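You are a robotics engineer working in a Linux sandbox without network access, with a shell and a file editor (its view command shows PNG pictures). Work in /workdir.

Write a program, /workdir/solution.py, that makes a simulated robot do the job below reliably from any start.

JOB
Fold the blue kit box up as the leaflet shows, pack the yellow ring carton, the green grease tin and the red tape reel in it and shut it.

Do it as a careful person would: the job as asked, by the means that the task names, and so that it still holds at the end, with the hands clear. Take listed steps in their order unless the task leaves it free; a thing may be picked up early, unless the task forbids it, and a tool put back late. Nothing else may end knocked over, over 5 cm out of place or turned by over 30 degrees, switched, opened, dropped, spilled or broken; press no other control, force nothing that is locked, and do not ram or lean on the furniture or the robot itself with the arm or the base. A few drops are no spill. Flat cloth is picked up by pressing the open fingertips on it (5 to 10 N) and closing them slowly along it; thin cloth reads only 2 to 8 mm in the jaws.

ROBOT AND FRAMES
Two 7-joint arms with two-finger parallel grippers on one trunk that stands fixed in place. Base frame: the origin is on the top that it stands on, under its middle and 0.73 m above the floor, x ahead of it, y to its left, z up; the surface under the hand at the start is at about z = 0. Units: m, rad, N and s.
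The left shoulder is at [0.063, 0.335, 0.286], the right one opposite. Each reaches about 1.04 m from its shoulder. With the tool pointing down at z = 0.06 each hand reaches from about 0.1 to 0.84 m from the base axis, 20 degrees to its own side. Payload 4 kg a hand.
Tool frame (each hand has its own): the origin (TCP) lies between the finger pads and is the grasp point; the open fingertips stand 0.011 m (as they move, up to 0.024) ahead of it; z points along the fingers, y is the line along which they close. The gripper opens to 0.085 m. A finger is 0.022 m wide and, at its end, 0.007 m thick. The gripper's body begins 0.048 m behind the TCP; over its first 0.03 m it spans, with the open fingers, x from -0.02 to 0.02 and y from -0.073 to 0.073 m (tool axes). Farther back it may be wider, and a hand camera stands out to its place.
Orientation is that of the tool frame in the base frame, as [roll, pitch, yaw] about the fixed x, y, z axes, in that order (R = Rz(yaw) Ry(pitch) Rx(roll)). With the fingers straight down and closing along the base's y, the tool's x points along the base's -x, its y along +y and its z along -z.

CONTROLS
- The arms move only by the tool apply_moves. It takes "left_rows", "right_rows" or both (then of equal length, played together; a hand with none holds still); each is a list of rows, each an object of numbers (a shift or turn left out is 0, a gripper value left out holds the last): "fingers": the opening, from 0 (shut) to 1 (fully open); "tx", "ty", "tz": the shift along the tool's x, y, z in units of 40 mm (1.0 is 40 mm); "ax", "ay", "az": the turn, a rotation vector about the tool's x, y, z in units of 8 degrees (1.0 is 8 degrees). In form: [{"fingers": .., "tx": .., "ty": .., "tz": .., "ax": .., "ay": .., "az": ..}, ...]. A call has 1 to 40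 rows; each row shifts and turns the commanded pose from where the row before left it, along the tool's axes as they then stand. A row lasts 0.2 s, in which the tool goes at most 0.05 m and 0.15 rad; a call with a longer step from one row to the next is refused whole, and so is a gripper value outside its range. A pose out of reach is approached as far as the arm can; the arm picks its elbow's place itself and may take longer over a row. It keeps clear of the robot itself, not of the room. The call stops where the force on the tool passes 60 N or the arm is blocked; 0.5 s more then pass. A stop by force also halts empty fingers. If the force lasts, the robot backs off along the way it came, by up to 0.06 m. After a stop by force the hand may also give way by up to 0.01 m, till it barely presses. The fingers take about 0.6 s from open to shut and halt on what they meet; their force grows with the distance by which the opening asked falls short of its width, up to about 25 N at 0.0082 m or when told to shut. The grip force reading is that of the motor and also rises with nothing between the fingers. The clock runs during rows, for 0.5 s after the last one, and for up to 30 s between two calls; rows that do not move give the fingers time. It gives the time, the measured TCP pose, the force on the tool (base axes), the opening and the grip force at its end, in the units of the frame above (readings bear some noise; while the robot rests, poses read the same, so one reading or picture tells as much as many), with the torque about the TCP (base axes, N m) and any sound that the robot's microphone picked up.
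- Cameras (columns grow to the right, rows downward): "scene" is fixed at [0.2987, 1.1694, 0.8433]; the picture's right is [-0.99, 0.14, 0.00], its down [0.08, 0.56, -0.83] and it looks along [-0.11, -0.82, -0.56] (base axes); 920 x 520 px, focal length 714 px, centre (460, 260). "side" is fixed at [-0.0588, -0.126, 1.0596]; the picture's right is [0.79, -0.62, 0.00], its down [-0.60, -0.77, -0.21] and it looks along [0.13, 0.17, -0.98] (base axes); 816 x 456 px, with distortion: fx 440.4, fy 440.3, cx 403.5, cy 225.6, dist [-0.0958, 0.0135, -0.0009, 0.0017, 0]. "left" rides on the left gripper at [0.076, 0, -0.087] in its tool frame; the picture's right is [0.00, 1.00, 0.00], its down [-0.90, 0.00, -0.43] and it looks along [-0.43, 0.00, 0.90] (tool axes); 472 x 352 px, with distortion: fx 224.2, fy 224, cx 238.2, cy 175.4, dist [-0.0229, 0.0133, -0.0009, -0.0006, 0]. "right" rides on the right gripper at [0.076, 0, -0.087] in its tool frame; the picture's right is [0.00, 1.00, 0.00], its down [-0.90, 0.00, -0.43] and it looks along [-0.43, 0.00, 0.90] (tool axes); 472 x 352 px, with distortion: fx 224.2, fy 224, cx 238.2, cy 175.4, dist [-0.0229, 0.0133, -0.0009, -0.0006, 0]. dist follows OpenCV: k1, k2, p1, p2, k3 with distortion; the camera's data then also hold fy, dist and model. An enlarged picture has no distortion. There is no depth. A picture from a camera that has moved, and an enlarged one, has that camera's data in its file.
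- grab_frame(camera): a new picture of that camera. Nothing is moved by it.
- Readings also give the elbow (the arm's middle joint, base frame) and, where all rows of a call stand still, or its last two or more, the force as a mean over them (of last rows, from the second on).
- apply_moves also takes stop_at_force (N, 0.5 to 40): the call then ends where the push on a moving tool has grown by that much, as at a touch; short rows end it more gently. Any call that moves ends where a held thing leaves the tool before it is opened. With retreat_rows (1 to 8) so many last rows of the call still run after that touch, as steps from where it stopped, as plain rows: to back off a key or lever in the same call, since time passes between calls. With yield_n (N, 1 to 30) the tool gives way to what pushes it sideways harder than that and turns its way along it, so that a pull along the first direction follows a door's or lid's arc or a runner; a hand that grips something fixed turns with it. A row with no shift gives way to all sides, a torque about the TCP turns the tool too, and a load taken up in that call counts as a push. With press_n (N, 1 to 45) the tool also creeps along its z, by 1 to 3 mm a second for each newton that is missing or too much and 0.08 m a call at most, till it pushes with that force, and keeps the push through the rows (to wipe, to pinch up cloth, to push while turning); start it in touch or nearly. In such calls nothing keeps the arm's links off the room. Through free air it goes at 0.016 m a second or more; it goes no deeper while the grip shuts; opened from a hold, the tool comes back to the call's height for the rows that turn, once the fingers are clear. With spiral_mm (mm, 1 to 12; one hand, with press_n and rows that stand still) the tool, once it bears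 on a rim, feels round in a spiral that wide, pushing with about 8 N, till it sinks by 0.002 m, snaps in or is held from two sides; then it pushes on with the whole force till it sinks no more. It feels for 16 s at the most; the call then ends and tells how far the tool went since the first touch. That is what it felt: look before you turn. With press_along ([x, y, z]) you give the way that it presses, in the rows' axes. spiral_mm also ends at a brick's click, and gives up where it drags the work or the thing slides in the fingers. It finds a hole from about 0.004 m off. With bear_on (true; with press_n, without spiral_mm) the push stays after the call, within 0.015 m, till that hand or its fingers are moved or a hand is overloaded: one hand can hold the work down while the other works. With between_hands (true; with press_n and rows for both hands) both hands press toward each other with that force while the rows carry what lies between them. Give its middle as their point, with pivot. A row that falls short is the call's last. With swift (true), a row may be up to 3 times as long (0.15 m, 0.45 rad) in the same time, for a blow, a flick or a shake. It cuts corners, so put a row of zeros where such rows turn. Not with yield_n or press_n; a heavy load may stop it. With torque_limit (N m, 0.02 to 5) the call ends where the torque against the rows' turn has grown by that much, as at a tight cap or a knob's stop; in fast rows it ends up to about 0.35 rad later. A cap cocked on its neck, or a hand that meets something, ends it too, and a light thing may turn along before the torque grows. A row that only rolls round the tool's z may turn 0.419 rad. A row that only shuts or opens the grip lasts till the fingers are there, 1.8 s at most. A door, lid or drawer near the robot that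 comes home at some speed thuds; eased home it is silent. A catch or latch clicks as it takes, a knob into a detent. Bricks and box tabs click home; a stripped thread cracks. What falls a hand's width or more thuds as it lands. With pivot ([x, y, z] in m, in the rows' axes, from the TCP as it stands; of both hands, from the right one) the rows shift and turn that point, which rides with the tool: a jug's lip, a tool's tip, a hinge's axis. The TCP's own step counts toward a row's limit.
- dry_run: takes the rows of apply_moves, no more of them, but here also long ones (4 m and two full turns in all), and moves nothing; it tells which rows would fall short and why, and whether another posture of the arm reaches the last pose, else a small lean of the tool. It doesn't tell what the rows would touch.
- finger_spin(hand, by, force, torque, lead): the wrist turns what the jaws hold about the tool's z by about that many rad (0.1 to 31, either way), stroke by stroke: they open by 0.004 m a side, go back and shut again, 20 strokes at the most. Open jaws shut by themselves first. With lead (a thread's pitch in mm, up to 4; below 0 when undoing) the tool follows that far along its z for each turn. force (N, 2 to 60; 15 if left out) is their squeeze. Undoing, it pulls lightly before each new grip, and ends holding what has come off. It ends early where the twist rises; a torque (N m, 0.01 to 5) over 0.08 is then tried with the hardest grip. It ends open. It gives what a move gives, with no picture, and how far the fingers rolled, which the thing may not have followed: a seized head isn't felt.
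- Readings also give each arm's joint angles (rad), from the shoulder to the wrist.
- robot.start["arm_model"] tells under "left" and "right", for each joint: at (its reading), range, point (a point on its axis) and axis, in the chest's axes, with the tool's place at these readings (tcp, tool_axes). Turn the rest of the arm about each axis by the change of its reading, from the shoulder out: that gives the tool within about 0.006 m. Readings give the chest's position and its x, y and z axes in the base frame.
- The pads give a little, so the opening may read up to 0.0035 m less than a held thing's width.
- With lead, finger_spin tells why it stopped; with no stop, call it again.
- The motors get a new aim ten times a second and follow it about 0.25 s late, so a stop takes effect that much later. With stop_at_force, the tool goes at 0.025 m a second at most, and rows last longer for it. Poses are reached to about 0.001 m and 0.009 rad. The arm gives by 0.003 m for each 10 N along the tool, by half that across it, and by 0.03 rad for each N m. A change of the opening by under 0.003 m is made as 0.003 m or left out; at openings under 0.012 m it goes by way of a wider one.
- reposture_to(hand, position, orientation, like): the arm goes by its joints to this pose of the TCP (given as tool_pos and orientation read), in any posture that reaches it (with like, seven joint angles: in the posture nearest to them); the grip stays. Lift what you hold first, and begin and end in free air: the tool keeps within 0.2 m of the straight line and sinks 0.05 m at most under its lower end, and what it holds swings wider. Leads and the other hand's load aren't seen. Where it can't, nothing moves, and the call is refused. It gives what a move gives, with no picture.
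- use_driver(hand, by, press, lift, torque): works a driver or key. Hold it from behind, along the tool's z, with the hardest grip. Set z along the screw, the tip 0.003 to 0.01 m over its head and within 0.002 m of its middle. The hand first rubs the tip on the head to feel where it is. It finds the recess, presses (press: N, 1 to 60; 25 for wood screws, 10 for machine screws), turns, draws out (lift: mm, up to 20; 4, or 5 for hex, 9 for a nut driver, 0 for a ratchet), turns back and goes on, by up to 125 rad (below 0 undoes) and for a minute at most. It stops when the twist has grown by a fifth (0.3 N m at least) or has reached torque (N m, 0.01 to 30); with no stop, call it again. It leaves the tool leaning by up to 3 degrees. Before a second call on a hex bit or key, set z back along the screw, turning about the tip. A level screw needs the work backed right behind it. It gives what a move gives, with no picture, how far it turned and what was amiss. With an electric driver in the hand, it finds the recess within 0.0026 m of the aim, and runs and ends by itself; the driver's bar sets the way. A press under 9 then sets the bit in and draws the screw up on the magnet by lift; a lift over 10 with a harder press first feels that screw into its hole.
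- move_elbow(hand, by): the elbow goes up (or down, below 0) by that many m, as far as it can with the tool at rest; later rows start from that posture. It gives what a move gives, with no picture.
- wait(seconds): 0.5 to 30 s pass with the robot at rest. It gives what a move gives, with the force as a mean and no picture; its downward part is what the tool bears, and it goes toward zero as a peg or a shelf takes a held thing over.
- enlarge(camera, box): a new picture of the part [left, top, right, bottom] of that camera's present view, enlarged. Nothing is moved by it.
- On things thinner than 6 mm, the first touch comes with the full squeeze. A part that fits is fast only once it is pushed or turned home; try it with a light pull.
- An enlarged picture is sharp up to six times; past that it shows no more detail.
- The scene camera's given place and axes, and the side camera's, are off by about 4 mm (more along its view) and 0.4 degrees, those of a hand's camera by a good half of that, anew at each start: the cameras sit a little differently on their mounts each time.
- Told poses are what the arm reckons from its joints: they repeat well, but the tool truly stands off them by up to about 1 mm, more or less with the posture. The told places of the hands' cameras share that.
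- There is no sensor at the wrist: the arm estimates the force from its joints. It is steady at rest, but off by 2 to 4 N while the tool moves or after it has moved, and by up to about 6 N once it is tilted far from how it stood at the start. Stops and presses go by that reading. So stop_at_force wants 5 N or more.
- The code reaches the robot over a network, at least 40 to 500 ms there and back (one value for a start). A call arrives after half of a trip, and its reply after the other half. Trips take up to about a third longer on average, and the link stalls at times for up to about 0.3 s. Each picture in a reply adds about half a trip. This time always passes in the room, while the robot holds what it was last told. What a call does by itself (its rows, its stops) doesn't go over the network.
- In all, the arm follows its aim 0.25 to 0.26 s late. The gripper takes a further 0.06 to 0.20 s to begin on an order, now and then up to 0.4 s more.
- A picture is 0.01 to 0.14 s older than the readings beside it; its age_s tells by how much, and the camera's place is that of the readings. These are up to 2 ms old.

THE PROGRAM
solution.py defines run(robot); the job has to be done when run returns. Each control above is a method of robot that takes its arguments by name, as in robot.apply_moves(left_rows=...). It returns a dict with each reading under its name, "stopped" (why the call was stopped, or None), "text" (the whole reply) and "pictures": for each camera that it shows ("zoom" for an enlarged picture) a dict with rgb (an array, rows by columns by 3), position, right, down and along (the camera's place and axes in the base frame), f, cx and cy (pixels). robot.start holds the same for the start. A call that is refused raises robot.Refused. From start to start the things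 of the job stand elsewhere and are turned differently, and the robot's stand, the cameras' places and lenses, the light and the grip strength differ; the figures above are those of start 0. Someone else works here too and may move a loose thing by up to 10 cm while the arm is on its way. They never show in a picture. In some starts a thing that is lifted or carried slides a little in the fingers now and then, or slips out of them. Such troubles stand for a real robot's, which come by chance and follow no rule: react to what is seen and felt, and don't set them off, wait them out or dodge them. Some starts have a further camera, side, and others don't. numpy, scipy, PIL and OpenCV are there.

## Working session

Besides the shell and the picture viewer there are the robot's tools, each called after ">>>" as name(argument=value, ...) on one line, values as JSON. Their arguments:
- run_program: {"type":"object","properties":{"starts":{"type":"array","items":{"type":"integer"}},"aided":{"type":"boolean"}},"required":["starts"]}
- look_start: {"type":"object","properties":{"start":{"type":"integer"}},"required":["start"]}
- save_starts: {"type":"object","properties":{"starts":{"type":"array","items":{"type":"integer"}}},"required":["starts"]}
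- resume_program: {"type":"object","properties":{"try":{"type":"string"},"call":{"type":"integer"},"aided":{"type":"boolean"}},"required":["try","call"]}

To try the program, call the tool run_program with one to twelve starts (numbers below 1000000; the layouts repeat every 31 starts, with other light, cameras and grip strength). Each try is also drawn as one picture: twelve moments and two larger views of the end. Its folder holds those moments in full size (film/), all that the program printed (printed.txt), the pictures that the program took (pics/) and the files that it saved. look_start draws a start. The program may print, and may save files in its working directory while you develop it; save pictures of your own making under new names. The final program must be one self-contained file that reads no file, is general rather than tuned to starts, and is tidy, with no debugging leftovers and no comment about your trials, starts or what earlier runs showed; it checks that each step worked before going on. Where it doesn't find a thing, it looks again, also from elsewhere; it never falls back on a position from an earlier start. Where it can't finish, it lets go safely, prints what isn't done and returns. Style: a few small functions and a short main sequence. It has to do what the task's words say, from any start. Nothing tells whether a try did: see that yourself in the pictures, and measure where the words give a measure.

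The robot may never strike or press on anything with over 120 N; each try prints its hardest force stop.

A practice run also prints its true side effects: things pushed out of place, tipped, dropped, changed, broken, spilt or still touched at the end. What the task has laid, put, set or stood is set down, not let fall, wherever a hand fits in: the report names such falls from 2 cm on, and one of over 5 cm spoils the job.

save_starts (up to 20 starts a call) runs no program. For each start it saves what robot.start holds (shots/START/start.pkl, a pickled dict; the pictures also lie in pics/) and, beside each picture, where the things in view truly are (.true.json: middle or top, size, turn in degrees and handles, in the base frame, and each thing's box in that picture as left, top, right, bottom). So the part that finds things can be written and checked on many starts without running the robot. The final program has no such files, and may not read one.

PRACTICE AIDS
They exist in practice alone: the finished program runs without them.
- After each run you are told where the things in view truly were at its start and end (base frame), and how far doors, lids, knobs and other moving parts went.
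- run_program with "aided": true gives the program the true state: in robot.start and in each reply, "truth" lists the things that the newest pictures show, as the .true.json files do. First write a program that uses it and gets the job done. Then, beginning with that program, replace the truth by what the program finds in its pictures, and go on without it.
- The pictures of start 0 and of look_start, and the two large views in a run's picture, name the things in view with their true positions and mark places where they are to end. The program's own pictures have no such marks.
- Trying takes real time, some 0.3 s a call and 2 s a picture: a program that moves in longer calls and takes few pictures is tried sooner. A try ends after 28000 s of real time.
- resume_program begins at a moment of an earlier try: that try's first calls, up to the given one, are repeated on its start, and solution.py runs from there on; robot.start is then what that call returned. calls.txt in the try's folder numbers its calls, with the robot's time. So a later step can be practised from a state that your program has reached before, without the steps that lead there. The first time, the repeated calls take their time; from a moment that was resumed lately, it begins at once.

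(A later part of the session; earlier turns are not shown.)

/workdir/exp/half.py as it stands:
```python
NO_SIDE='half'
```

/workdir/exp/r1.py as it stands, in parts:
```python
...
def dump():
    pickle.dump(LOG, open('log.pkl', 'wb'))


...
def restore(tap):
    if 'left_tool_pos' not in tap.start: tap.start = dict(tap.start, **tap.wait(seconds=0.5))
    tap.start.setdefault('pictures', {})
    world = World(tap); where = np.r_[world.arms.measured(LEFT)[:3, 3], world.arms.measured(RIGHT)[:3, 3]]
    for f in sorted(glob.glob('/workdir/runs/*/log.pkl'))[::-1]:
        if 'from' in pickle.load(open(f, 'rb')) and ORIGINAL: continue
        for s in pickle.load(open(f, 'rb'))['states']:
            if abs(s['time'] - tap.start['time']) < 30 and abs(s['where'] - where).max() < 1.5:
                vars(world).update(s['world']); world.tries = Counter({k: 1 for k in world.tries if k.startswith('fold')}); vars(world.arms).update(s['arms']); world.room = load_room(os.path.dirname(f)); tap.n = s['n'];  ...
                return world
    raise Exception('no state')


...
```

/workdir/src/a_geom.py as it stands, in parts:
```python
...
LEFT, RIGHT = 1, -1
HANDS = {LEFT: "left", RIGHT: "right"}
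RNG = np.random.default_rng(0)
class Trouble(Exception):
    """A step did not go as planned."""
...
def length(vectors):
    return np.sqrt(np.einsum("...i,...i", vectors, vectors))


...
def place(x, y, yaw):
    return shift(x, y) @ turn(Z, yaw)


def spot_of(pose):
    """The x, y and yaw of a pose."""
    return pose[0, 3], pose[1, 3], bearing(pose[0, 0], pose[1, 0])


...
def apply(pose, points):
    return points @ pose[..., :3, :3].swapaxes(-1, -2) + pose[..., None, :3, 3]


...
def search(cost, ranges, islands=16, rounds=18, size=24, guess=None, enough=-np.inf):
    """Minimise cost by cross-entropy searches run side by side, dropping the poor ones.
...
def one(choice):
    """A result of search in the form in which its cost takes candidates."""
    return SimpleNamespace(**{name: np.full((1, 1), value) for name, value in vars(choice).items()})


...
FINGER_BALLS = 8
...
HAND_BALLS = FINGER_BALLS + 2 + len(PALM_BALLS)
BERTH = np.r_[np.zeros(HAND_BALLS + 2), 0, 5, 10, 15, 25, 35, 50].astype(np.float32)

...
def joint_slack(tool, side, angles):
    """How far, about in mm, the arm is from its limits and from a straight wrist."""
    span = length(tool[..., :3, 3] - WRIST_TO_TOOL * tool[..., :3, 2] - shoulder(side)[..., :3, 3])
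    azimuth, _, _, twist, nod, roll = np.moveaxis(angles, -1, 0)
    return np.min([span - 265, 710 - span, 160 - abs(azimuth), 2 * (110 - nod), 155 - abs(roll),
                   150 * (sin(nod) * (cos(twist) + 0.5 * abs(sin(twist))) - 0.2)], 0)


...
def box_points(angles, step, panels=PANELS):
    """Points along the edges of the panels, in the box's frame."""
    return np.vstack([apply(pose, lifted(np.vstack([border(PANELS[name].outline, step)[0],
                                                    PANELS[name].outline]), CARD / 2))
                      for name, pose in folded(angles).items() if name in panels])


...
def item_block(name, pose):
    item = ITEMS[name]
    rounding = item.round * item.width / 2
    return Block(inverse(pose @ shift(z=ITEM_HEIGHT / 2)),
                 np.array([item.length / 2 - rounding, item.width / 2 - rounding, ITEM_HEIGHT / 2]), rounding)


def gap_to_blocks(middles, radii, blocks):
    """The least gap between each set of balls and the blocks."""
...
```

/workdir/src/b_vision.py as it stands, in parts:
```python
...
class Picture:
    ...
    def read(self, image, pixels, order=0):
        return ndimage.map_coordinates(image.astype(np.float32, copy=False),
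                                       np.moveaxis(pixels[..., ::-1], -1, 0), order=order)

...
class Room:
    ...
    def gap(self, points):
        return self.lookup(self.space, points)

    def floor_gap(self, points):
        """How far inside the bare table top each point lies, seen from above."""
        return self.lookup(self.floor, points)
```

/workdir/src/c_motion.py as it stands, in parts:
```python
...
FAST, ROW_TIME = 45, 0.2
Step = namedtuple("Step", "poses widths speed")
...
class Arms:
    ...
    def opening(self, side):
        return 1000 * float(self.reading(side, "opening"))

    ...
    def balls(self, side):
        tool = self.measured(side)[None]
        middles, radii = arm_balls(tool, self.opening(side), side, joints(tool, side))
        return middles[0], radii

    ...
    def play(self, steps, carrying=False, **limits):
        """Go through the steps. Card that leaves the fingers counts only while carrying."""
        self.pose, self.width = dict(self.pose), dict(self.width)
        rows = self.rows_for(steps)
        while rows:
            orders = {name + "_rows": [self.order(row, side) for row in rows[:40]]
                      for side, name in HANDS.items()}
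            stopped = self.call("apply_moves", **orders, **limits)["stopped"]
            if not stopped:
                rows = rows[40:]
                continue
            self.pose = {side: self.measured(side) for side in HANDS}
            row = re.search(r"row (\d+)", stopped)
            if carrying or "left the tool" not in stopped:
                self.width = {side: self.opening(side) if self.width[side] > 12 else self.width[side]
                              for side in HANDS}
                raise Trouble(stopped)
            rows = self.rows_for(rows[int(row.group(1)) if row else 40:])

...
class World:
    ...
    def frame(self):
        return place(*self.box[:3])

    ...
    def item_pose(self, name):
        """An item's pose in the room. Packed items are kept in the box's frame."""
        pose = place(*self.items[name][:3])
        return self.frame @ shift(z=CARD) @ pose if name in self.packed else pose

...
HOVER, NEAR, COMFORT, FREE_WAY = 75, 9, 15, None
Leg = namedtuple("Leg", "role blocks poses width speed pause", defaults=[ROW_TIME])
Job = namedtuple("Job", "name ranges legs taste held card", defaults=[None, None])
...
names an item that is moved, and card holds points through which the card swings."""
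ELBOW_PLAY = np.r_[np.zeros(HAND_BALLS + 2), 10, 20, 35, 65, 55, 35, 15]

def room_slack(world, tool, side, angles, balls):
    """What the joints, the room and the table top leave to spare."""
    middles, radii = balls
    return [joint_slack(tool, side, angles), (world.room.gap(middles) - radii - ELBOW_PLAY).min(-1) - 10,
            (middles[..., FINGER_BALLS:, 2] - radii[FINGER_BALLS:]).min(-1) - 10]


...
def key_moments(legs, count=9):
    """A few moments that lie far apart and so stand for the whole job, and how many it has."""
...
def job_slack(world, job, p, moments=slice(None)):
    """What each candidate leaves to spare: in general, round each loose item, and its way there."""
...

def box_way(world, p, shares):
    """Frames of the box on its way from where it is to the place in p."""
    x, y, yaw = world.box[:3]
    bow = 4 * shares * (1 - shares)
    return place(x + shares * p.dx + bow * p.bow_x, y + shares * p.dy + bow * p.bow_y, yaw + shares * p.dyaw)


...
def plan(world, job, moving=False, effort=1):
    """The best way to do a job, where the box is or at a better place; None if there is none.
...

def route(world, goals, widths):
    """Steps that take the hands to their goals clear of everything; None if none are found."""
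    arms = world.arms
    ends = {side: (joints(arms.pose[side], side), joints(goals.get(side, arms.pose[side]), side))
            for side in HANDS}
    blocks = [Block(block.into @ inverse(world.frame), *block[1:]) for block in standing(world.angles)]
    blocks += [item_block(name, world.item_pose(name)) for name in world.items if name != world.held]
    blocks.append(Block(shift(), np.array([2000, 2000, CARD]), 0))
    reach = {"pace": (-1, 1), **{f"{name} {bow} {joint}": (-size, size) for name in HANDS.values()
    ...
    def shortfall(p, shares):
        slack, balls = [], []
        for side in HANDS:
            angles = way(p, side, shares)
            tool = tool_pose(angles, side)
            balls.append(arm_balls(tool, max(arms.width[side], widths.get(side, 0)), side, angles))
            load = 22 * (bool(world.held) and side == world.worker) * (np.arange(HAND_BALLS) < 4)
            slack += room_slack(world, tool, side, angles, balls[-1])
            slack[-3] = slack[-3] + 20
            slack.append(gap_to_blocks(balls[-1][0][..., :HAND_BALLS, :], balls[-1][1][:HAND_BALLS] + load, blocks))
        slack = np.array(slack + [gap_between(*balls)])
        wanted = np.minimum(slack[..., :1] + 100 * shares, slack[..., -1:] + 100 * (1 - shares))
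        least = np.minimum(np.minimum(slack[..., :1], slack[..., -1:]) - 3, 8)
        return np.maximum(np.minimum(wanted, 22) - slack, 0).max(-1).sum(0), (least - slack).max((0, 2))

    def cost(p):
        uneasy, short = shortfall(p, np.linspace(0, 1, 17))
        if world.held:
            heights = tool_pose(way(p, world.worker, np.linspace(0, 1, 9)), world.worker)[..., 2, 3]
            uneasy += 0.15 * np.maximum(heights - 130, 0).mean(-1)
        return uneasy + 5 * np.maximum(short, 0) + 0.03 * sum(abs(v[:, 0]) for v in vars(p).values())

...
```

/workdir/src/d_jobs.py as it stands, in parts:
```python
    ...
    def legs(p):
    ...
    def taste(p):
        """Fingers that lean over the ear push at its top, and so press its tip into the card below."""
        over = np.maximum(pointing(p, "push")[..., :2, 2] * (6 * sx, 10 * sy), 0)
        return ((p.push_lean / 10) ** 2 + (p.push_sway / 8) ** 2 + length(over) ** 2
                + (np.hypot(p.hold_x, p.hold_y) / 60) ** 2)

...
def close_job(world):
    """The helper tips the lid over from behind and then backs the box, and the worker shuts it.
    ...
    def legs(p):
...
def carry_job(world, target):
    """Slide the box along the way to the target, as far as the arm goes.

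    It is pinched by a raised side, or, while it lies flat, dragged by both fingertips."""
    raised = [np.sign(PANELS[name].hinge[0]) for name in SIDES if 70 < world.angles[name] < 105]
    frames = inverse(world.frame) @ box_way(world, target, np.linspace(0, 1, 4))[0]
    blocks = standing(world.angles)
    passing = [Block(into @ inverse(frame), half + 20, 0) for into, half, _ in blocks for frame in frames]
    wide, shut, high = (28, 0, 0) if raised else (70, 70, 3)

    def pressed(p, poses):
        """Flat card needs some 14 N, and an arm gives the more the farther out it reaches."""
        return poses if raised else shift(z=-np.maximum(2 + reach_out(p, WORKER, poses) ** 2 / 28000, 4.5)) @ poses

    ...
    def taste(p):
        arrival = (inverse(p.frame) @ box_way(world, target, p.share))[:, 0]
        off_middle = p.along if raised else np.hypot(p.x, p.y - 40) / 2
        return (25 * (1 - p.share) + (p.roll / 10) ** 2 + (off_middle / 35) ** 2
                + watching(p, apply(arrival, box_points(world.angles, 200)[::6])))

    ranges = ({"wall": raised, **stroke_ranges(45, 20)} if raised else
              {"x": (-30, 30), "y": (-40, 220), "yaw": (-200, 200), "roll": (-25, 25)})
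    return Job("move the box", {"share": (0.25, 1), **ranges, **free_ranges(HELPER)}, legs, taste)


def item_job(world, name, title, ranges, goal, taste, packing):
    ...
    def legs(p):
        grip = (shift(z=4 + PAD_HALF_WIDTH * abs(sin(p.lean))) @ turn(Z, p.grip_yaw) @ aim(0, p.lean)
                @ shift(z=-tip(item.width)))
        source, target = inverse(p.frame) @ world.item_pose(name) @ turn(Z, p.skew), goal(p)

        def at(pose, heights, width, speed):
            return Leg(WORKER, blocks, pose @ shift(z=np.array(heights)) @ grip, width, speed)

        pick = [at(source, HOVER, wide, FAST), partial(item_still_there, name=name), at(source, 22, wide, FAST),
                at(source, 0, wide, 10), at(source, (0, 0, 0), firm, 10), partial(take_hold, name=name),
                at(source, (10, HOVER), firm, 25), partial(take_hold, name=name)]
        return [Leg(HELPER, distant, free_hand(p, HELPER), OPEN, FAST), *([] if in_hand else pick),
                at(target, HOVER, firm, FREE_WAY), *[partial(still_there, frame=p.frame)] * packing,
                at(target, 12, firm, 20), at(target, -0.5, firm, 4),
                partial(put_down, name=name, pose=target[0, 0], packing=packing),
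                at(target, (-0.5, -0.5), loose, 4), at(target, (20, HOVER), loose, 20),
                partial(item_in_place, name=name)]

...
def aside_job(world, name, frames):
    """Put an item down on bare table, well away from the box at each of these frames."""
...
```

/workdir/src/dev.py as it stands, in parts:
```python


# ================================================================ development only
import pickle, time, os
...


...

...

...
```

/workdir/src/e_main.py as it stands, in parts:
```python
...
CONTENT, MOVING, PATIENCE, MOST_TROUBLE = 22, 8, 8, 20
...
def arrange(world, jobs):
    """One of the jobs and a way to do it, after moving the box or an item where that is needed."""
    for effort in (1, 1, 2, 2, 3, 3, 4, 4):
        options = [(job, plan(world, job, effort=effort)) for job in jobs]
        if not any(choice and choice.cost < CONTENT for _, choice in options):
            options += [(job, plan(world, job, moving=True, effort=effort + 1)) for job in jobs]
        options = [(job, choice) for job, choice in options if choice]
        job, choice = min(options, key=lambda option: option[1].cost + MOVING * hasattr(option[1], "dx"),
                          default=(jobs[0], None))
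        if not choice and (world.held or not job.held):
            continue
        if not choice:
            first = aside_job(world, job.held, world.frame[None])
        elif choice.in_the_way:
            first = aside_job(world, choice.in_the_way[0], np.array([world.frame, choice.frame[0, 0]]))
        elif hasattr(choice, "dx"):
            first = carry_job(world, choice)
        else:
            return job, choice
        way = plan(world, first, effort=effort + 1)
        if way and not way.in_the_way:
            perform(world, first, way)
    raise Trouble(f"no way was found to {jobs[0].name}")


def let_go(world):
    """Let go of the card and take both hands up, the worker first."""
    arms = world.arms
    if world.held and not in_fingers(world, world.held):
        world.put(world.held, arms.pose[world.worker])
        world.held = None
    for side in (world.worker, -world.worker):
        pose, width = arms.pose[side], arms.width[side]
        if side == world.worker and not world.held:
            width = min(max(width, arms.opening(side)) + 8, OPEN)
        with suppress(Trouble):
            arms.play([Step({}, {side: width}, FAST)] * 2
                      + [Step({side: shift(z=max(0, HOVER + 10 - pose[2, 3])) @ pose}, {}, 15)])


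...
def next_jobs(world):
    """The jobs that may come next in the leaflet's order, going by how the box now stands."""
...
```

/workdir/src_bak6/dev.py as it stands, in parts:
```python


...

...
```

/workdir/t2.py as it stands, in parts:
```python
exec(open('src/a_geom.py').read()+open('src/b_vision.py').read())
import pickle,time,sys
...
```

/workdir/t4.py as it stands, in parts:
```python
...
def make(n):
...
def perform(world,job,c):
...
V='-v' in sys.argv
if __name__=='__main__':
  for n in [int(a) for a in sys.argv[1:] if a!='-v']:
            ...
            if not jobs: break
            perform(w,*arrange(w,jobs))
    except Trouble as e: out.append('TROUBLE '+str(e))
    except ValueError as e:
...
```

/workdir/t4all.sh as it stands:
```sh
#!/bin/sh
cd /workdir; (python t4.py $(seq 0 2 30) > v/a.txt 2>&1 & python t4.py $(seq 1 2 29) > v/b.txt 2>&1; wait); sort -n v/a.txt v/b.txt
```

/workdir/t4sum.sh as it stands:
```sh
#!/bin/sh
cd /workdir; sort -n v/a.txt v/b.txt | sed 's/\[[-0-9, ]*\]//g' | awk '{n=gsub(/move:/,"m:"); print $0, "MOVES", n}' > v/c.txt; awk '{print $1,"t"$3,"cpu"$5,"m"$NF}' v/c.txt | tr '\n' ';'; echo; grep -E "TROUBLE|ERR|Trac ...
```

```bash
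cd /workdir && python - <<'EOF'
import sys; sys.path.insert(0,'/workdir'); from ed import sub
sub('c_motion.py', '''                self.width = {side: self.opening(side) if self.width[side] > 12 else self.width[side]
                              for side in HANDS}
''', '''                self.width = {side: width if carrying or width <= 12 else self.opening(side)
                              for side, width in self.width.items()}
''')
sub('c_motion.py', "10, 20, 35, 65, 55, 35, 15]", "10, 20, 30, 48, 38, 25, 15]")
sub('a_geom.py', "0, 5, 10, 15, 25, 35, 50]", "0, 0, 5, 10, 15, 22, 32]")
sub('a_geom.py', '''    """How far, about in mm, the arm is from its limits and from a straight wrist."""''', '''    """How far, about in mm, the arm is from its limits, from leaning back and from a straight wrist."""''')
sub('a_geom.py', '''    azimuth, _, _, twist, nod, roll = np.moveaxis(angles, -1, 0)
    return np.min([span - 265, 710 - span, 160 - abs(azimuth), 2 * (110 - nod), 155 - abs(roll),''', '''    azimuth, stoop, _, twist, nod, roll = np.moveaxis(angles, -1, 0)
    return np.min([span - 265, 710 - span, 160 - abs(azimuth), 5 * stoop + 20, 2 * (110 - nod), 155 - abs(roll),''')
sub('c_motion.py', '''    middles, radii = balls
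    return [joint_slack(tool, side, angles), (world.room.gap(middles) - radii - ELBOW_PLAY).min(-1) - 10,
            (middles[..., FINGER_BALLS:, 2] - radii[FINGER_BALLS:]).min(-1) - 10]''', '''    middles, radii = balls
    gaps = world.room.gap(middles) - radii - ELBOW_PLAY - 10
    return [joint_slack(tool, side, angles), gaps.min(-1), 0.4 * gaps[..., HAND_BALLS + 4:].min(-1),
            (middles[..., FINGER_BALLS:, 2] - radii[FINGER_BALLS:]).min(-1) - 10]''')
sub('c_motion.py', '''    """What the joints, the room and the table top leave to spare."""''', '''    """What the joints, the room and the table top leave to spare; the elbow likes more than the rest."""''')
sub('c_motion.py', '''            slack += room_slack(world, tool, side, angles, balls[-1])
            slack[-3] = slack[-3] + 20
''', '''            in_joints, in_room, at_elbow, above_table = room_slack(world, tool, side, angles, balls[-1])
            slack += [in_joints + 20, in_room, at_elbow + 8, above_table]
''')
sub('c_motion.py', "uneasy += 0.15 * np.maximum(heights - 130, 0).mean(-1)", "uneasy += 0.4 * np.maximum(heights - 120, 0).mean(-1)")
sub('c_motion.py', '''Leg = namedtuple("Leg", "role blocks poses width speed pause", defaults=[ROW_TIME])''', '''Leg = namedtuple("Leg", "role blocks poses width speed pause force_limit", defaults=[ROW_TIME, None])''')
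sub('d_jobs.py', '''        pick = [at(source, HOVER, wide, FAST), partial(item_still_there, name=name), at(source, 22, wide, FAST),
                at(source, 0, wide, 10), at(source, (0, 0, 0), firm, 10), partial(take_hold, name=name),
                at(source, (10, HOVER), firm, 25), partial(take_hold, name=name)]''', '''        pick = [at(source, HOVER, wide, FAST), partial(item_still_there, name=name), at(source, 22, wide, FAST),
                at(source, 0, wide, 5)._replace(force_limit=15), at(source, (0, 0, 0), firm, 10),
                partial(take_hold, name=name), at(source, (10, HOVER), firm, 25), partial(take_hold, name=name)]''')
sub('d_jobs.py', '''                at(target, 12, firm, 20), at(target, -0.5, firm, 4),
''', '''                at(target, 22, firm, 20), at(target, 3, firm, 5)._replace(force_limit=15), at(target, -0.5, firm, 4),
''')
EOF
grep -n "def perform" -A26 src/e_main.py
```

```text
202:def perform(world, job, choice):
203-    """Go through a job's legs. After each check they are laid out anew by what it showed."""
204-    arms, side = world.arms, int(choice.side[0, 0])
205-    world.worker = side
206-    world.tries[job.name] += 1
207-    travel(world, *starts(world, job, choice))
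208-    legs, steps = job.legs(choice), []
209-    for index in range(len(legs)):
210-        leg = legs[index]
211-        if isinstance(leg, Leg) and leg.speed is not FREE_WAY:
212-            hand, poses = side * leg.role, world.frame @ leg.poses[0]
213-            steps += [Step({hand: pose}, {hand: width}, leg.speed)
214-                      for pose, width in zip(poses, np.broadcast_to(leg.width, len(poses)))]
215-            steps += steps[-1:] * round(leg.pause / ROW_TIME)
216-            continue
217-        arms.play(steps, carrying=bool(world.held))
218-        arms.fell_short(35)
219-        steps = []
220-        if isinstance(leg, Leg):
221-            travel(world, {side * leg.role: world.frame @ leg.poses[0, 0]}, {})
222-        else:
223-            leg(world)
224-            choice.frame = world.frame[None, None]
225-            legs = job.legs(choice)
226-
227-
228-def arrange(world, jobs):
```

```bash
cd /workdir && python - <<'EOF'
import sys; sys.path.insert(0,'/workdir'); from ed import sub
sub('d_jobs.py', '''                at(target, 22, firm, 20), at(target, 3, firm, 5)._replace(force_limit=15), at(target, -0.5, firm, 4),
''', '''                at(target, 42, firm, 20), at(target, 12, firm, 5)._replace(force_limit=15), at(target, -0.5, firm, 4),
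''')
sub('e_main.py', '''            steps += [Step({hand: pose}, {hand: width}, leg.speed)
                      for pose, width in zip(poses, np.broadcast_to(leg.width, len(poses)))]
            steps += steps[-1:] * round(leg.pause / ROW_TIME)
            continue
''', '''            own = [Step({hand: pose}, {hand: width}, leg.speed)
                   for pose, width in zip(poses, np.broadcast_to(leg.width, len(poses)))]
            if leg.force_limit:
                arms.play(steps, carrying=bool(world.held))
                arms.play(own, carrying=bool(world.held), stop_at_force=leg.force_limit)
            steps = [] if leg.force_limit else steps + own + own[-1:] * round(leg.pause / ROW_TIME)
            continue
''')
s=open('/workdir/t4.py').read()
s=s.replace('''            perform(w,*arrange(w,jobs))
''','''            try: perform(w,*arrange(w,jobs))
            except Trouble as e:
                out.append('TROUBLE '+str(e)[:12]); w.tries['tr']+=1
                if w.tries['tr']>2: raise
''')
open('/workdir/t4.py','w').write(s)
EOF
grep -n "def apply_moves" -A3 fake.py; (python t4.py 2 7 10 > v/a.txt 2>&1 & python t4.py 24 26 13 > v/b.txt 2>&1; wait); ./t4sum.sh; cut -c1-330 v/c.txt
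```

```text
12:    def apply_moves(s,**k):
13-        for h in('left','right'):
14-            p=np.array(s.st[h+'_tool_pos']); R=Rotation.from_euler('xyz',s.st[h+'_orientation']).as_matrix()
15-            for r in k.get(h+'_rows',[]):
2 t541 cpu312 m8;7 t472 cpu36 m5;10 t534 cpu62 m6;13 t560 cpu52 m6;24 t507 cpu35 m3;26 t586 cpu90 m11;
2 sim 541 cpu 312 m:L3/11 ls:R17/1 m:L2/12 rs:L22/-1 rfe:L20/0 lfe:R15/0 m:L3/12 lbe:R20/2 set:R10/13 m:L17/11 m:R11/2 rbe:R7/3 fw:L5/9 llw:R13/1 m:L3/14 rlw:R7/6 m:L2/14 lf:R5/12 m:L2/12 bw:R3/12 pack:R4/13 pack:R4/12 pack:R9/8 TROUBLE no way was f TROUBLE no way was f TROUBLE no way was f TROUBLE no way was found to shut the lid MOVES 8
2 sim 541 cpu 312 m:L3/11 ls:R17/1 m:L2/12 rs:L22/-1 rfe:L20/0 lfe:R15/0 m:L3/12 lbe:R20/2 set:R10/13 m:L17/11 m:R11/2 rbe:R7/3 fw:L5/9 llw:R13/1 m:L3/14 rlw:R7/6 m:L2/14 lf:R5/12 m:L2/12 bw:R3/12 pack:R4/13 pack:R4/12 pack:R9/8 TROUBLE no way was f TROUBLE no way was f TROUBLE no way was f TROUBLE no way was found to shut the l
7 sim 472 cpu 36 ls:L12/2 m:L2/11 rs:R11/6 rbe:R3/14 lfe:L3/11 lbe:L6/10 m:R2/13 rfe:R6/14 m:R2/15 fw:L6/6 rlw:R10/4 m:L4/10 llw:R9/13 lf:R7/13 bw:R2/15 pack:L11/5 pack:R4/12 pack:R9/4 m:R2/15 shut:L8/11 MOVES 5
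10 sim 534 cpu 62 rs:L24/-1 m:R6/11 ls:R9/9 lfe:R5/12 rfe:L13/7 m:R5/11 rbe:L7/8 lbe:R20/6 fw:R5/8 m:L2/14 rlw:L10/5 llw:R29/0 set:R5/15 m:L3/13 lf:L7/7 m:L4/11 bw:L6/13 pack:R3/14 pack:L4/8 pack:L6/11 m:L7/11 shut:R14/10 MOVES 6
13 sim 560 cpu 52 ls:R14/2 m:L5/6 rs:L10/7 rfe:L17/0 m:L16/3 lfe:L7/6 m:R3/12 rbe:R6/9 m:L2/14 lbe:R6/10 fw:L8/1 llw:L8/5 rlw:R13/2 lf:R7/6 m:L2/14 bw:R3/12 set:R24/3 pack:R1/13 pack:R3/12 pack:R7/9 m:L1/15 shut:L10/11 MOVES 6
24 sim 507 cpu 35 ls:L15/6 m:L4/13 rs:R7/10 lfe:L3/14 rbe:R11/0 rfe:R20/5 m:L1/14 lbe:R4/12 fw:L5/7 llw:L9/10 rlw:R22/-1 lf:L18/-1 bw:R5/13 set:L25/3 pack:L5/15 pack:R4/10 pack:R6/13 m:L2/15 shut:L7/11 MOVES 3
26 sim 586 cpu 90 rs:L9/11 m:L17/0 m:L12/2 ls:R15/2 rbe:L12/3 m:R6/3 lfe:R14/0 m:R12/7 m:L10/2 rfe:R7/8 m:L5/9 lbe:R12/2 m:L5/7 fw:L16/3 m:R2/15 rlw:L15/1 m:R3/15 llw:L9/4 lf:L4/13 m:R3/15 bw:L12/9 pack:R7/10 pack:R6/12 pack:L3/12 m:L8/12 shut:R13/1 MOVES 11
```

```bash
cd /workdir && cat > t8.py <<'EOF'
import sys; args=sys.argv[1:]; sys.argv=sys.argv[:1]
exec(open('t4.py').read().replace("if __name__=='__main__':","if 0:"))
import copy
n=int(args[0]); f,w=make(n); out=[]
try:
    for _ in range(30):
        jobs=next_jobs(w)
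        if not jobs or jobs[0].name.startswith('shut'): break
        perform(w,*arrange(w,jobs))
except Trouble as e: print(e)
print(' '.join(out)); print(w.box[:3], w.items, w.room.extent, spot_of(w.room.frame))
pickle.dump(dict(box=w.box,items=w.items,packed=w.packed,pose=w.arms.pose),open(f'v/state{n}.pkl','wb'))
job=jobs[0]
for effort in (2,3,4,5):
    t=time.process_time(); c=plan(w,job,moving=True,effort=effort)
    print(effort, round(time.process_time()-t,1), c and {k:round(float(v[0,0])) for k,v in vars(c).items() if np.shape(v)==(1,1)}, c and (round(c.cost),round(c.slack)))
    if c:
        k=plan(w,carry_job(w,c),effort=effort); print('   carry', k and (round(k.cost),round(k.slack),k.share))
import matplotlib; matplotlib.use('Agg')
EOF
timeout 550 python t8.py 2 2>&1 | tail -12
```

```text
move:L3/11[144, -187, 162] ls:R17/1 move:L2/12[157, -192, 157] rs:L22/-1 rfe:L20/0 lfe:R15/0 move:L3/12[135, -150, 175] lbe:R20/2 set:R10/13 move:L17/11[200, -24, 167] move:R11/2[275, 173, 152] rbe:R7/3 fw:L5/9 llw:R13/1 move:L3/14[247, 331, -170] rlw:R7/6 move:L2/14[375, 385, 161] lf:R5/12 move:L2/12[409, 205, 120] bw:R3/12 pack:R4/13 pack:R4/12 pack:R9/8
[409.  204.5 119.7] {'ring carton': (np.float64(-0.010275763683512906), np.float64(38.09881045233459), np.float64(180.0)), 'grease tin': (np.float64(-26.528268057544295), np.float64(-21.13757952722665), np.float64(32.01919194535266)), 'tape reel': (np.float64(34.98463016057194), np.float64(-17.2833692915259), np.float64(178.51001697815008))} [[-125. -885.]
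 [ 595.  525.]] (np.float64(0.0), np.float64(0.0), np.float64(0.0))
2 6.5 None None
3 8.3 None None
4 10.6 None None
5 12.6 None None
Traceback (most recent call last):
  File "/workdir/t8.py", line 19, in <module>
    import matplotlib; matplotlib.use('Agg')
    ^^^^^^^^^^^^^^^^^
ModuleNotFoundError: No module named 'matplotlib'
```

View /workdir/runs/117_start157/film/11_1040s.png

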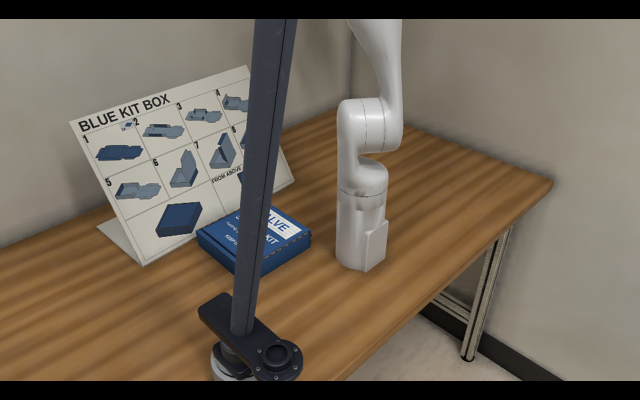

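```bash
cd /workdir && cat > t9.py <<'EOF'
import sys; args=sys.argv[1:]; sys.argv=sys.argv[:1]
exec(open('t4.py').read().replace("if __name__=='__main__':","if 0:"))
n=int(args[0]); f,w=make(n); out=[]
S=pickle.load(open(f'v/state{n}.pkl','rb')); w.box=S['box']; w.items=S['items']; w.packed=S['packed']; w.locked=True
job=close_job(w); ws=way_slack
def only_end(world,p):
    s,l=ws(world,p); return [s[0],s[2]],l
way_slack=only_end
home=w.box[:3].copy()
for spot in [home,(300,200,180),(300,200,-90),(300,200,0),(300,200,60),(250,-100,180),(250,-100,0),(250,-100,90),(250,-100,-90)]:
    w.box[:3]=spot; c=plan(w,job,moving=True,effort=2)
    print(np.round(spot), c and (np.round(spot_of(c.frame[0,0])), 'RL'[int(c.side[0,0]>0)], round(c.cost),round(c.slack)),flush=True)
H=w.room.heights; img=np.clip(255-H*0.8,0,255).astype(np.uint8)[80:160,20:170][::-1,::-1]
cv2.imwrite('v/h.png',cv2.resize(img,None,fx=6,fy=6,interpolation=cv2.INTER_NEAREST))
EOF
timeout 550 python t9.py 2 2>&1 | tail -12
```

```text
[409. 205. 120.] (array([214., -21., 174.]), 'L', 29, 3)
[300 200 180] (array([   1.,  185., -110.]), 'L', 28, 0)
[300 200 -90] (array([  7., 172., -99.]), 'L', 16, 7)
[300 200   0] None
[300 200  60] None
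[ 250 -100  180] (array([ 220., -287.,  179.]), 'L', 21, 0)
[ 250 -100    0] (array([ 232., -427.,    4.]), 'R', 16, 1)
[ 250 -100   90] None
[ 250 -100  -90] (array([  15.,  167., -101.]), 'L', 16, 7)
```

View /workdir/v/h.png

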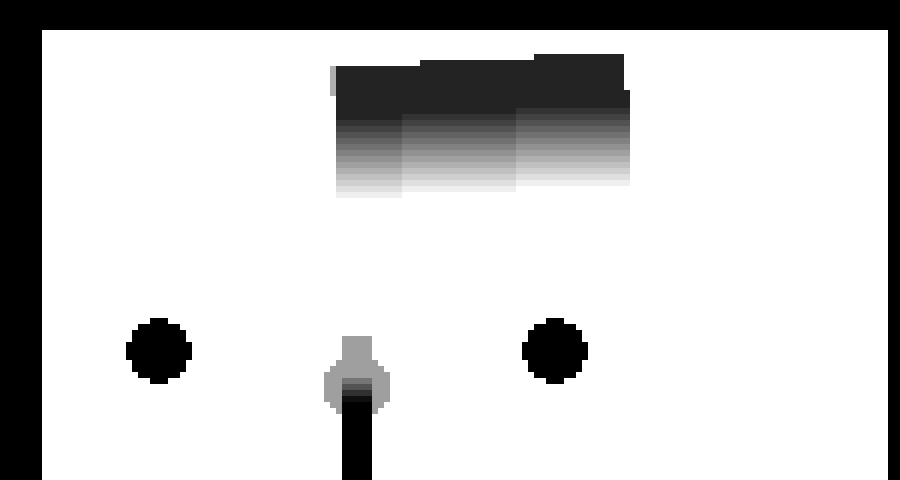

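```bash
cd /workdir && python - <<'EOF'
import sys; sys.path.insert(0,'/workdir'); from ed import sub
s=open('/workdir/src/c_motion.py').read()
a=s.index('def box_way('); b=s.index('def route(')
new='''NEAR_BY = {"dx": (-300, 300), "dy": (-350, 350), "dyaw": (-70, 70), "bow_x": (-80, 80), "bow_y": (-80, 80)}
ANYWHERE = {"dx": (-450, 450), "dy": (-800, 800), "dyaw": (-180, 180)}
WINDING = {"bow_x": (-250, 250), "bow_y": (-250, 250), "bow_yaw": (-90, 90)}


def box_way(world, p, shares):
    """Frames of the box on its way from where it is to the place in p."""
    return place(*(start + shares * getattr(p, "d" + name) + 4 * shares * (1 - shares) * getattr(p, "bow_" + name, 0)
                   for name, start in zip(("x", "y", "yaw"), world.box)))


def way_slack(world, p):
    """What the box leaves to spare on its way, if p tells one: in general, and round each loose item."""
    outline, stations = box_points(world.angles, 60), 19 if hasattr(p, "bow_yaw") else 7 if hasattr(p, "bow_x") else 2
    points = apply(box_way(world, p, np.linspace(0, 1, stations)), outline)
    slack = []
    for gap in (world.room.floor_gap(points).min(-1) - 5,
                world.room.gap(points[..., outline[:, 2] > 8, :]).min(-1, initial=99) - 10):
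        slack += [gap[:, -1], (gap - np.minimum(gap[:, :1] - 20, 0)).min(-1) + 5]
    loose = {}
    for name in set(world.items) - set(world.packed):
        gap = gap_to_blocks(points * (1, 1, 0), 0, [item_block(name, world.item_pose(name))]) - 20
        loose[name] = (gap[:, 1:] - np.clip(gap[:, :1], -20, 0)).min(-1) + 3
    return slack, loose


def unease(slack, loose):
    """The cost of having so little to spare."""
    slack = np.array(slack)
    return ((4 * np.maximum(-slack, 0) + 0.3 * np.maximum(COMFORT - slack, 0)).sum(0)
            + sum(20 * (gap < 0) + 0.3 * np.clip(10 - gap, 0, 60) for gap in loose.values()))


def way_length(p):
    bow = np.hypot(getattr(p, "bow_x", 0), getattr(p, "bow_y", 0)) + abs(getattr(p, "bow_yaw", 0))
    return np.ravel(0.01 * np.hypot(p.dx, p.dy) + 0.03 * (abs(p.dyaw) + bow))


def judge(world, job, p, moments=slice(None)):
    """Cost and least slack of each candidate, and the slack round each loose item."""
    moving = hasattr(p, "dx")
    p.frame = box_way(world, p, 1.0) if moving else world.frame[None, None]
    slack, loose, way = job_slack(world, job, p, moments)
    cost = np.ravel(job.taste(p)) + 0.012 * way
    if moving:
        more, swept = way_slack(world, p)
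        slack += more
        loose = {name: np.minimum(gap, loose.get(name, 999)) for name, gap in swept.items()}
        cost = cost + way_length(p)
    return cost + unease(slack, loose), np.min(slack, 0), loose


def winding_way(world, target):
    """The best way for the box to a far place, turning either way round."""
    dx, dy, dyaw = (value.item() for value in (target.dx, target.dy, target.dyaw))
    ranges = {"dx": [dx], "dy": [dy], "dyaw": [dyaw, dyaw - 360 * np.sign(dyaw)], **WINDING}
    return one(search(lambda p: unease(*way_slack(world, p)) + way_length(p), ranges, islands=32)[0])


def plan(world, job, places=None, effort=1):
    """The best way to do a job, where the box is or at one of these places; None if there is none.

    The search looks at a few moments only, and takes in more where its result fails at them."""
    ranges = {"side": [LEFT, RIGHT], **job.ranges, **(places or {})}
    typical = one(SimpleNamespace(**{name: max(values) for name, values in ranges.items()}))
    typical.frame = world.frame
    (moments, count), guess = key_moments(job.legs(typical)), None
    for _ in range(4):
        best, cost = search(lambda p: judge(world, job, p, moments)[0], ranges,
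                            islands=16 * effort, rounds=18 + 6 * effort, guess=guess)
        choice, guess = one(best), vars(best)
        if judge(world, job, choice)[0] < cost + 4 or cost > 60:
            break
        moments.append(max(range(count), key=lambda moment: judge(world, job, choice, [*moments, moment])[0]))
    if places is ANYWHERE:
        vars(choice).update(vars(winding_way(world, choice)))
    (choice.cost,), (choice.slack,), loose = judge(world, job, choice)
    choice.in_the_way = [name for name, gap in loose.items() if gap < 0]
    return choice if choice.slack > -2 else None


'''
open('/workdir/src/c_motion.py','w').write(s[:a]+new+s[b:])
sub('e_main.py', '''            options += [(job, plan(world, job, moving=True, effort=effort + 1)) for job in jobs]
''', '''            options += [(job, plan(world, job, NEAR_BY, effort + 1)) for job in jobs]
        if effort > 1 and not any(choice for _, choice in options):
            options += [(job, plan(world, job, ANYWHERE, effort + 2)) for job in jobs]
''')
sub('d_jobs.py', "box_way(world, target, np.linspace(0, 1, 4))[0]", "box_way(world, target, np.linspace(0, 1, 6))[0]")
sub('d_jobs.py', '{"share": (0.25, 1),', '{"share": (0.2, 1),')
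EOF
cat > t9.py <<'EOF'
import sys; args=sys.argv[1:]; sys.argv=sys.argv[:1]
exec(open('t4.py').read().replace("if __name__=='__main__':","if 0:"))
n=int(args[0]); f,w=make(n); out=[]; RNG=np.random.default_rng(int(args[1]))
S=pickle.load(open(f'v/state{n}.pkl','rb')); w.box=S['box']; w.items=S['items']; w.packed=S['packed']; w.locked=True
plan0=plan
def plan(world,job,places=None,effort=1):
    t=time.process_time(); c=plan0(world,job,places,effort)
    if places: print('  ', 'far' if places is ANYWHERE else 'near', effort, round(time.process_time()-t), c and (np.round(spot_of(c.frame[0,0])), round(c.cost), round(c.slack)),flush=True)
    return c
for k in range(2):
    try: perform(w,*arrange(w,next_jobs(w))); break
    except Trouble as e: print(e)
print(' '.join(out))
EOF
(timeout 500 python t9.py 2 1 > v/a.txt 2>&1 & timeout 500 python t9.py 2 2 > v/b.txt 2>&1; wait); cat v/a.txt v/b.txt
```

```text
   near 2 3 None
   near 2 6 None
   near 3 8 None
   far 4 5 (array([-18., 158., -86.]), 26, 7)
   near 3 4 (array([-17., 158., -85.]), 17, 7)
   near 4 5 (array([-17., 162., -85.]), 14, 6)
   near 4 5 (array([-18., 158., -86.]), 13, 9)
   near 5 6 (array([-17., 158., -86.]), 13, 7)
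   near 5 6 (array([-17., 158., -86.]), 13, 7)
no way was found to shut the lid
   near 2 2 (array([-17., 158., -86.]), 13, 7)
   near 2 1 (array([  1., 161., -99.]), 15, 2)
move:L14/14[166, 180, -68] move:R14/12[49, 166, -79] move:R23/3[18, 164, -82] move:R24/3[43, 174, -91] shut:L21/3
   near 2 6 None
   near 2 6 None
   near 3 8 None
   far 4 3 None
   near 3 2 None
   far 4 3 None
   near 4 10 None
   far 5 6 (array([  17.,  165., -101.]), 25, 8)
   near 4 4 (array([-18., 158., -87.]), 15, 7)
   near 5 6 (array([  15.,  168., -100.]), 12, 8)
   near 5 6 (array([-18., 158., -86.]), 13, 10)
no way was found to shut the lid
   near 2 2 (array([-19., 159., -87.]), 13, 10)
   near 2 3 (array([-25., 159., -84.]), 14, 10)
   near 3 3 (array([  17.,  168., -103.]), 14, 7)
   near 3 4 (array([-18., 158., -86.]), 14, 9)
   near 4 5 (array([-18., 158., -86.]), 14, 9)
   near 4 5 (array([-19., 158., -87.]), 14, 9)
   near 5 6 (array([-18., 158., -86.]), 14, 9)
   near 5 6 (array([-18., 158., -86.]), 15, 7)
no way was found to shut the lid
move:L10/13[147, 164, -70] move:R14/12[54, 172, -80] move:R25/6[40, 170, -87] move:R31/3[23, 172, -87]
```

```bash
cd /workdir && python - <<'EOF'
s=open('/workdir/src/e_main.py').read()
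a=s.index('def arrange('); b=s.index('def let_go(')
new='''def options(world, jobs, effort, dead_ends):
    """Jobs with ways to do them, the best first, here or at places that are not known as dead ends."""
    def shunning(job):
        return job._replace(taste=lambda p: job.taste(p) + 30 * sum(
            length(p.frame[..., :2, 3] - spot) < 70 for spot in dead_ends))

    found = [(job, plan(world, job, effort=effort)) for job in jobs]
    if not any(choice and choice.cost < CONTENT for _, choice in found):
        found += [(job, plan(world, shunning(job), NEAR_BY, effort + 1)) for job in jobs]
    if effort > 1 and not any(choice and choice.cost < 2 * CONTENT for _, choice in found):
        found += [(job, plan(world, shunning(job), ANYWHERE, effort + 2)) for job in jobs]
    return sorted((option for option in found if option[1]),
                  key=lambda option: option[1].cost + MOVING * hasattr(option[1], "dx"))


def first_step(world, job, choice):
    """What has to be moved, if anything, before a job can be done in the chosen way."""
    if not choice:
        return aside_job(world, job.held, world.frame[None])
    if choice.in_the_way:
        return aside_job(world, choice.in_the_way[0], np.array([world.frame, choice.frame[0, 0]]))
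    return carry_job(world, choice) if hasattr(choice, "dx") else None


def arrange(world, jobs):
    """One of the jobs and a way to do it, after moving the box or an item where that is needed."""
    dead_ends, hand_over = [], [(jobs[0], None)] * bool(jobs[0].held and not world.held)
    for effort in (1, 1, 2, 2, 3, 3, 4, 4):
        for job, choice in (options(world, jobs, effort, dead_ends) + hand_over)[:effort]:
            first = first_step(world, job, choice)
            if not first:
                return job, choice
            way = plan(world, first, effort=effort + 1)
            if way and not way.in_the_way:
                perform(world, first, way)
                break
            if hasattr(choice, "dx") and effort > 1:
                dead_ends.append(choice.frame[0, 0, :2, 3])
    raise Trouble(f"no way was found to {jobs[0].name}")


'''
open('/workdir/src/e_main.py','w').write(s[:a]+new+s[b:])
EOF
(timeout 550 python t9.py 2 1 > v/a.txt 2>&1 & timeout 550 python t9.py 2 2 > v/b.txt 2>&1; wait); cat v/a.txt v/b.txt
```

```text
   near 2 3 None
   near 2 6 None
   near 3 9 None
   far 4 5 (array([-18., 158., -86.]), 26, 7)
   near 3 4 (array([-17., 158., -85.]), 17, 7)
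   near 4 5 (array([-17., 162., -85.]), 14, 6)
   near 4 5 (array([-18., 158., -86.]), 13, 9)
move:L14/14[166, 180, -68] move:R14/12[49, 166, -79] move:R23/3[18, 164, -82] shut:L28/-1
   near 2 6 None
   near 2 6 None
   near 3 8 None
   far 4 3 None
   near 3 2 None
   far 4 3 None
   near 4 11 None
   far 5 6 (array([  17.,  165., -101.]), 25, 8)
   near 4 5 (array([-18., 158., -87.]), 15, 7)
   near 5 6 (array([  15.,  168., -100.]), 12, 8)
   near 5 6 (array([-18., 158., -86.]), 13, 10)
move:L10/13[147, 164, -70] move:R14/12[54, 172, -80] move:R25/6[40, 170, -87] shut:L26/1
```

```bash
cd /workdir && ./mk2 exp/r1.py exp/half.py && (nohup ./t4all.sh > /dev/null 2>&1 &)
```

```text
(no output)
```

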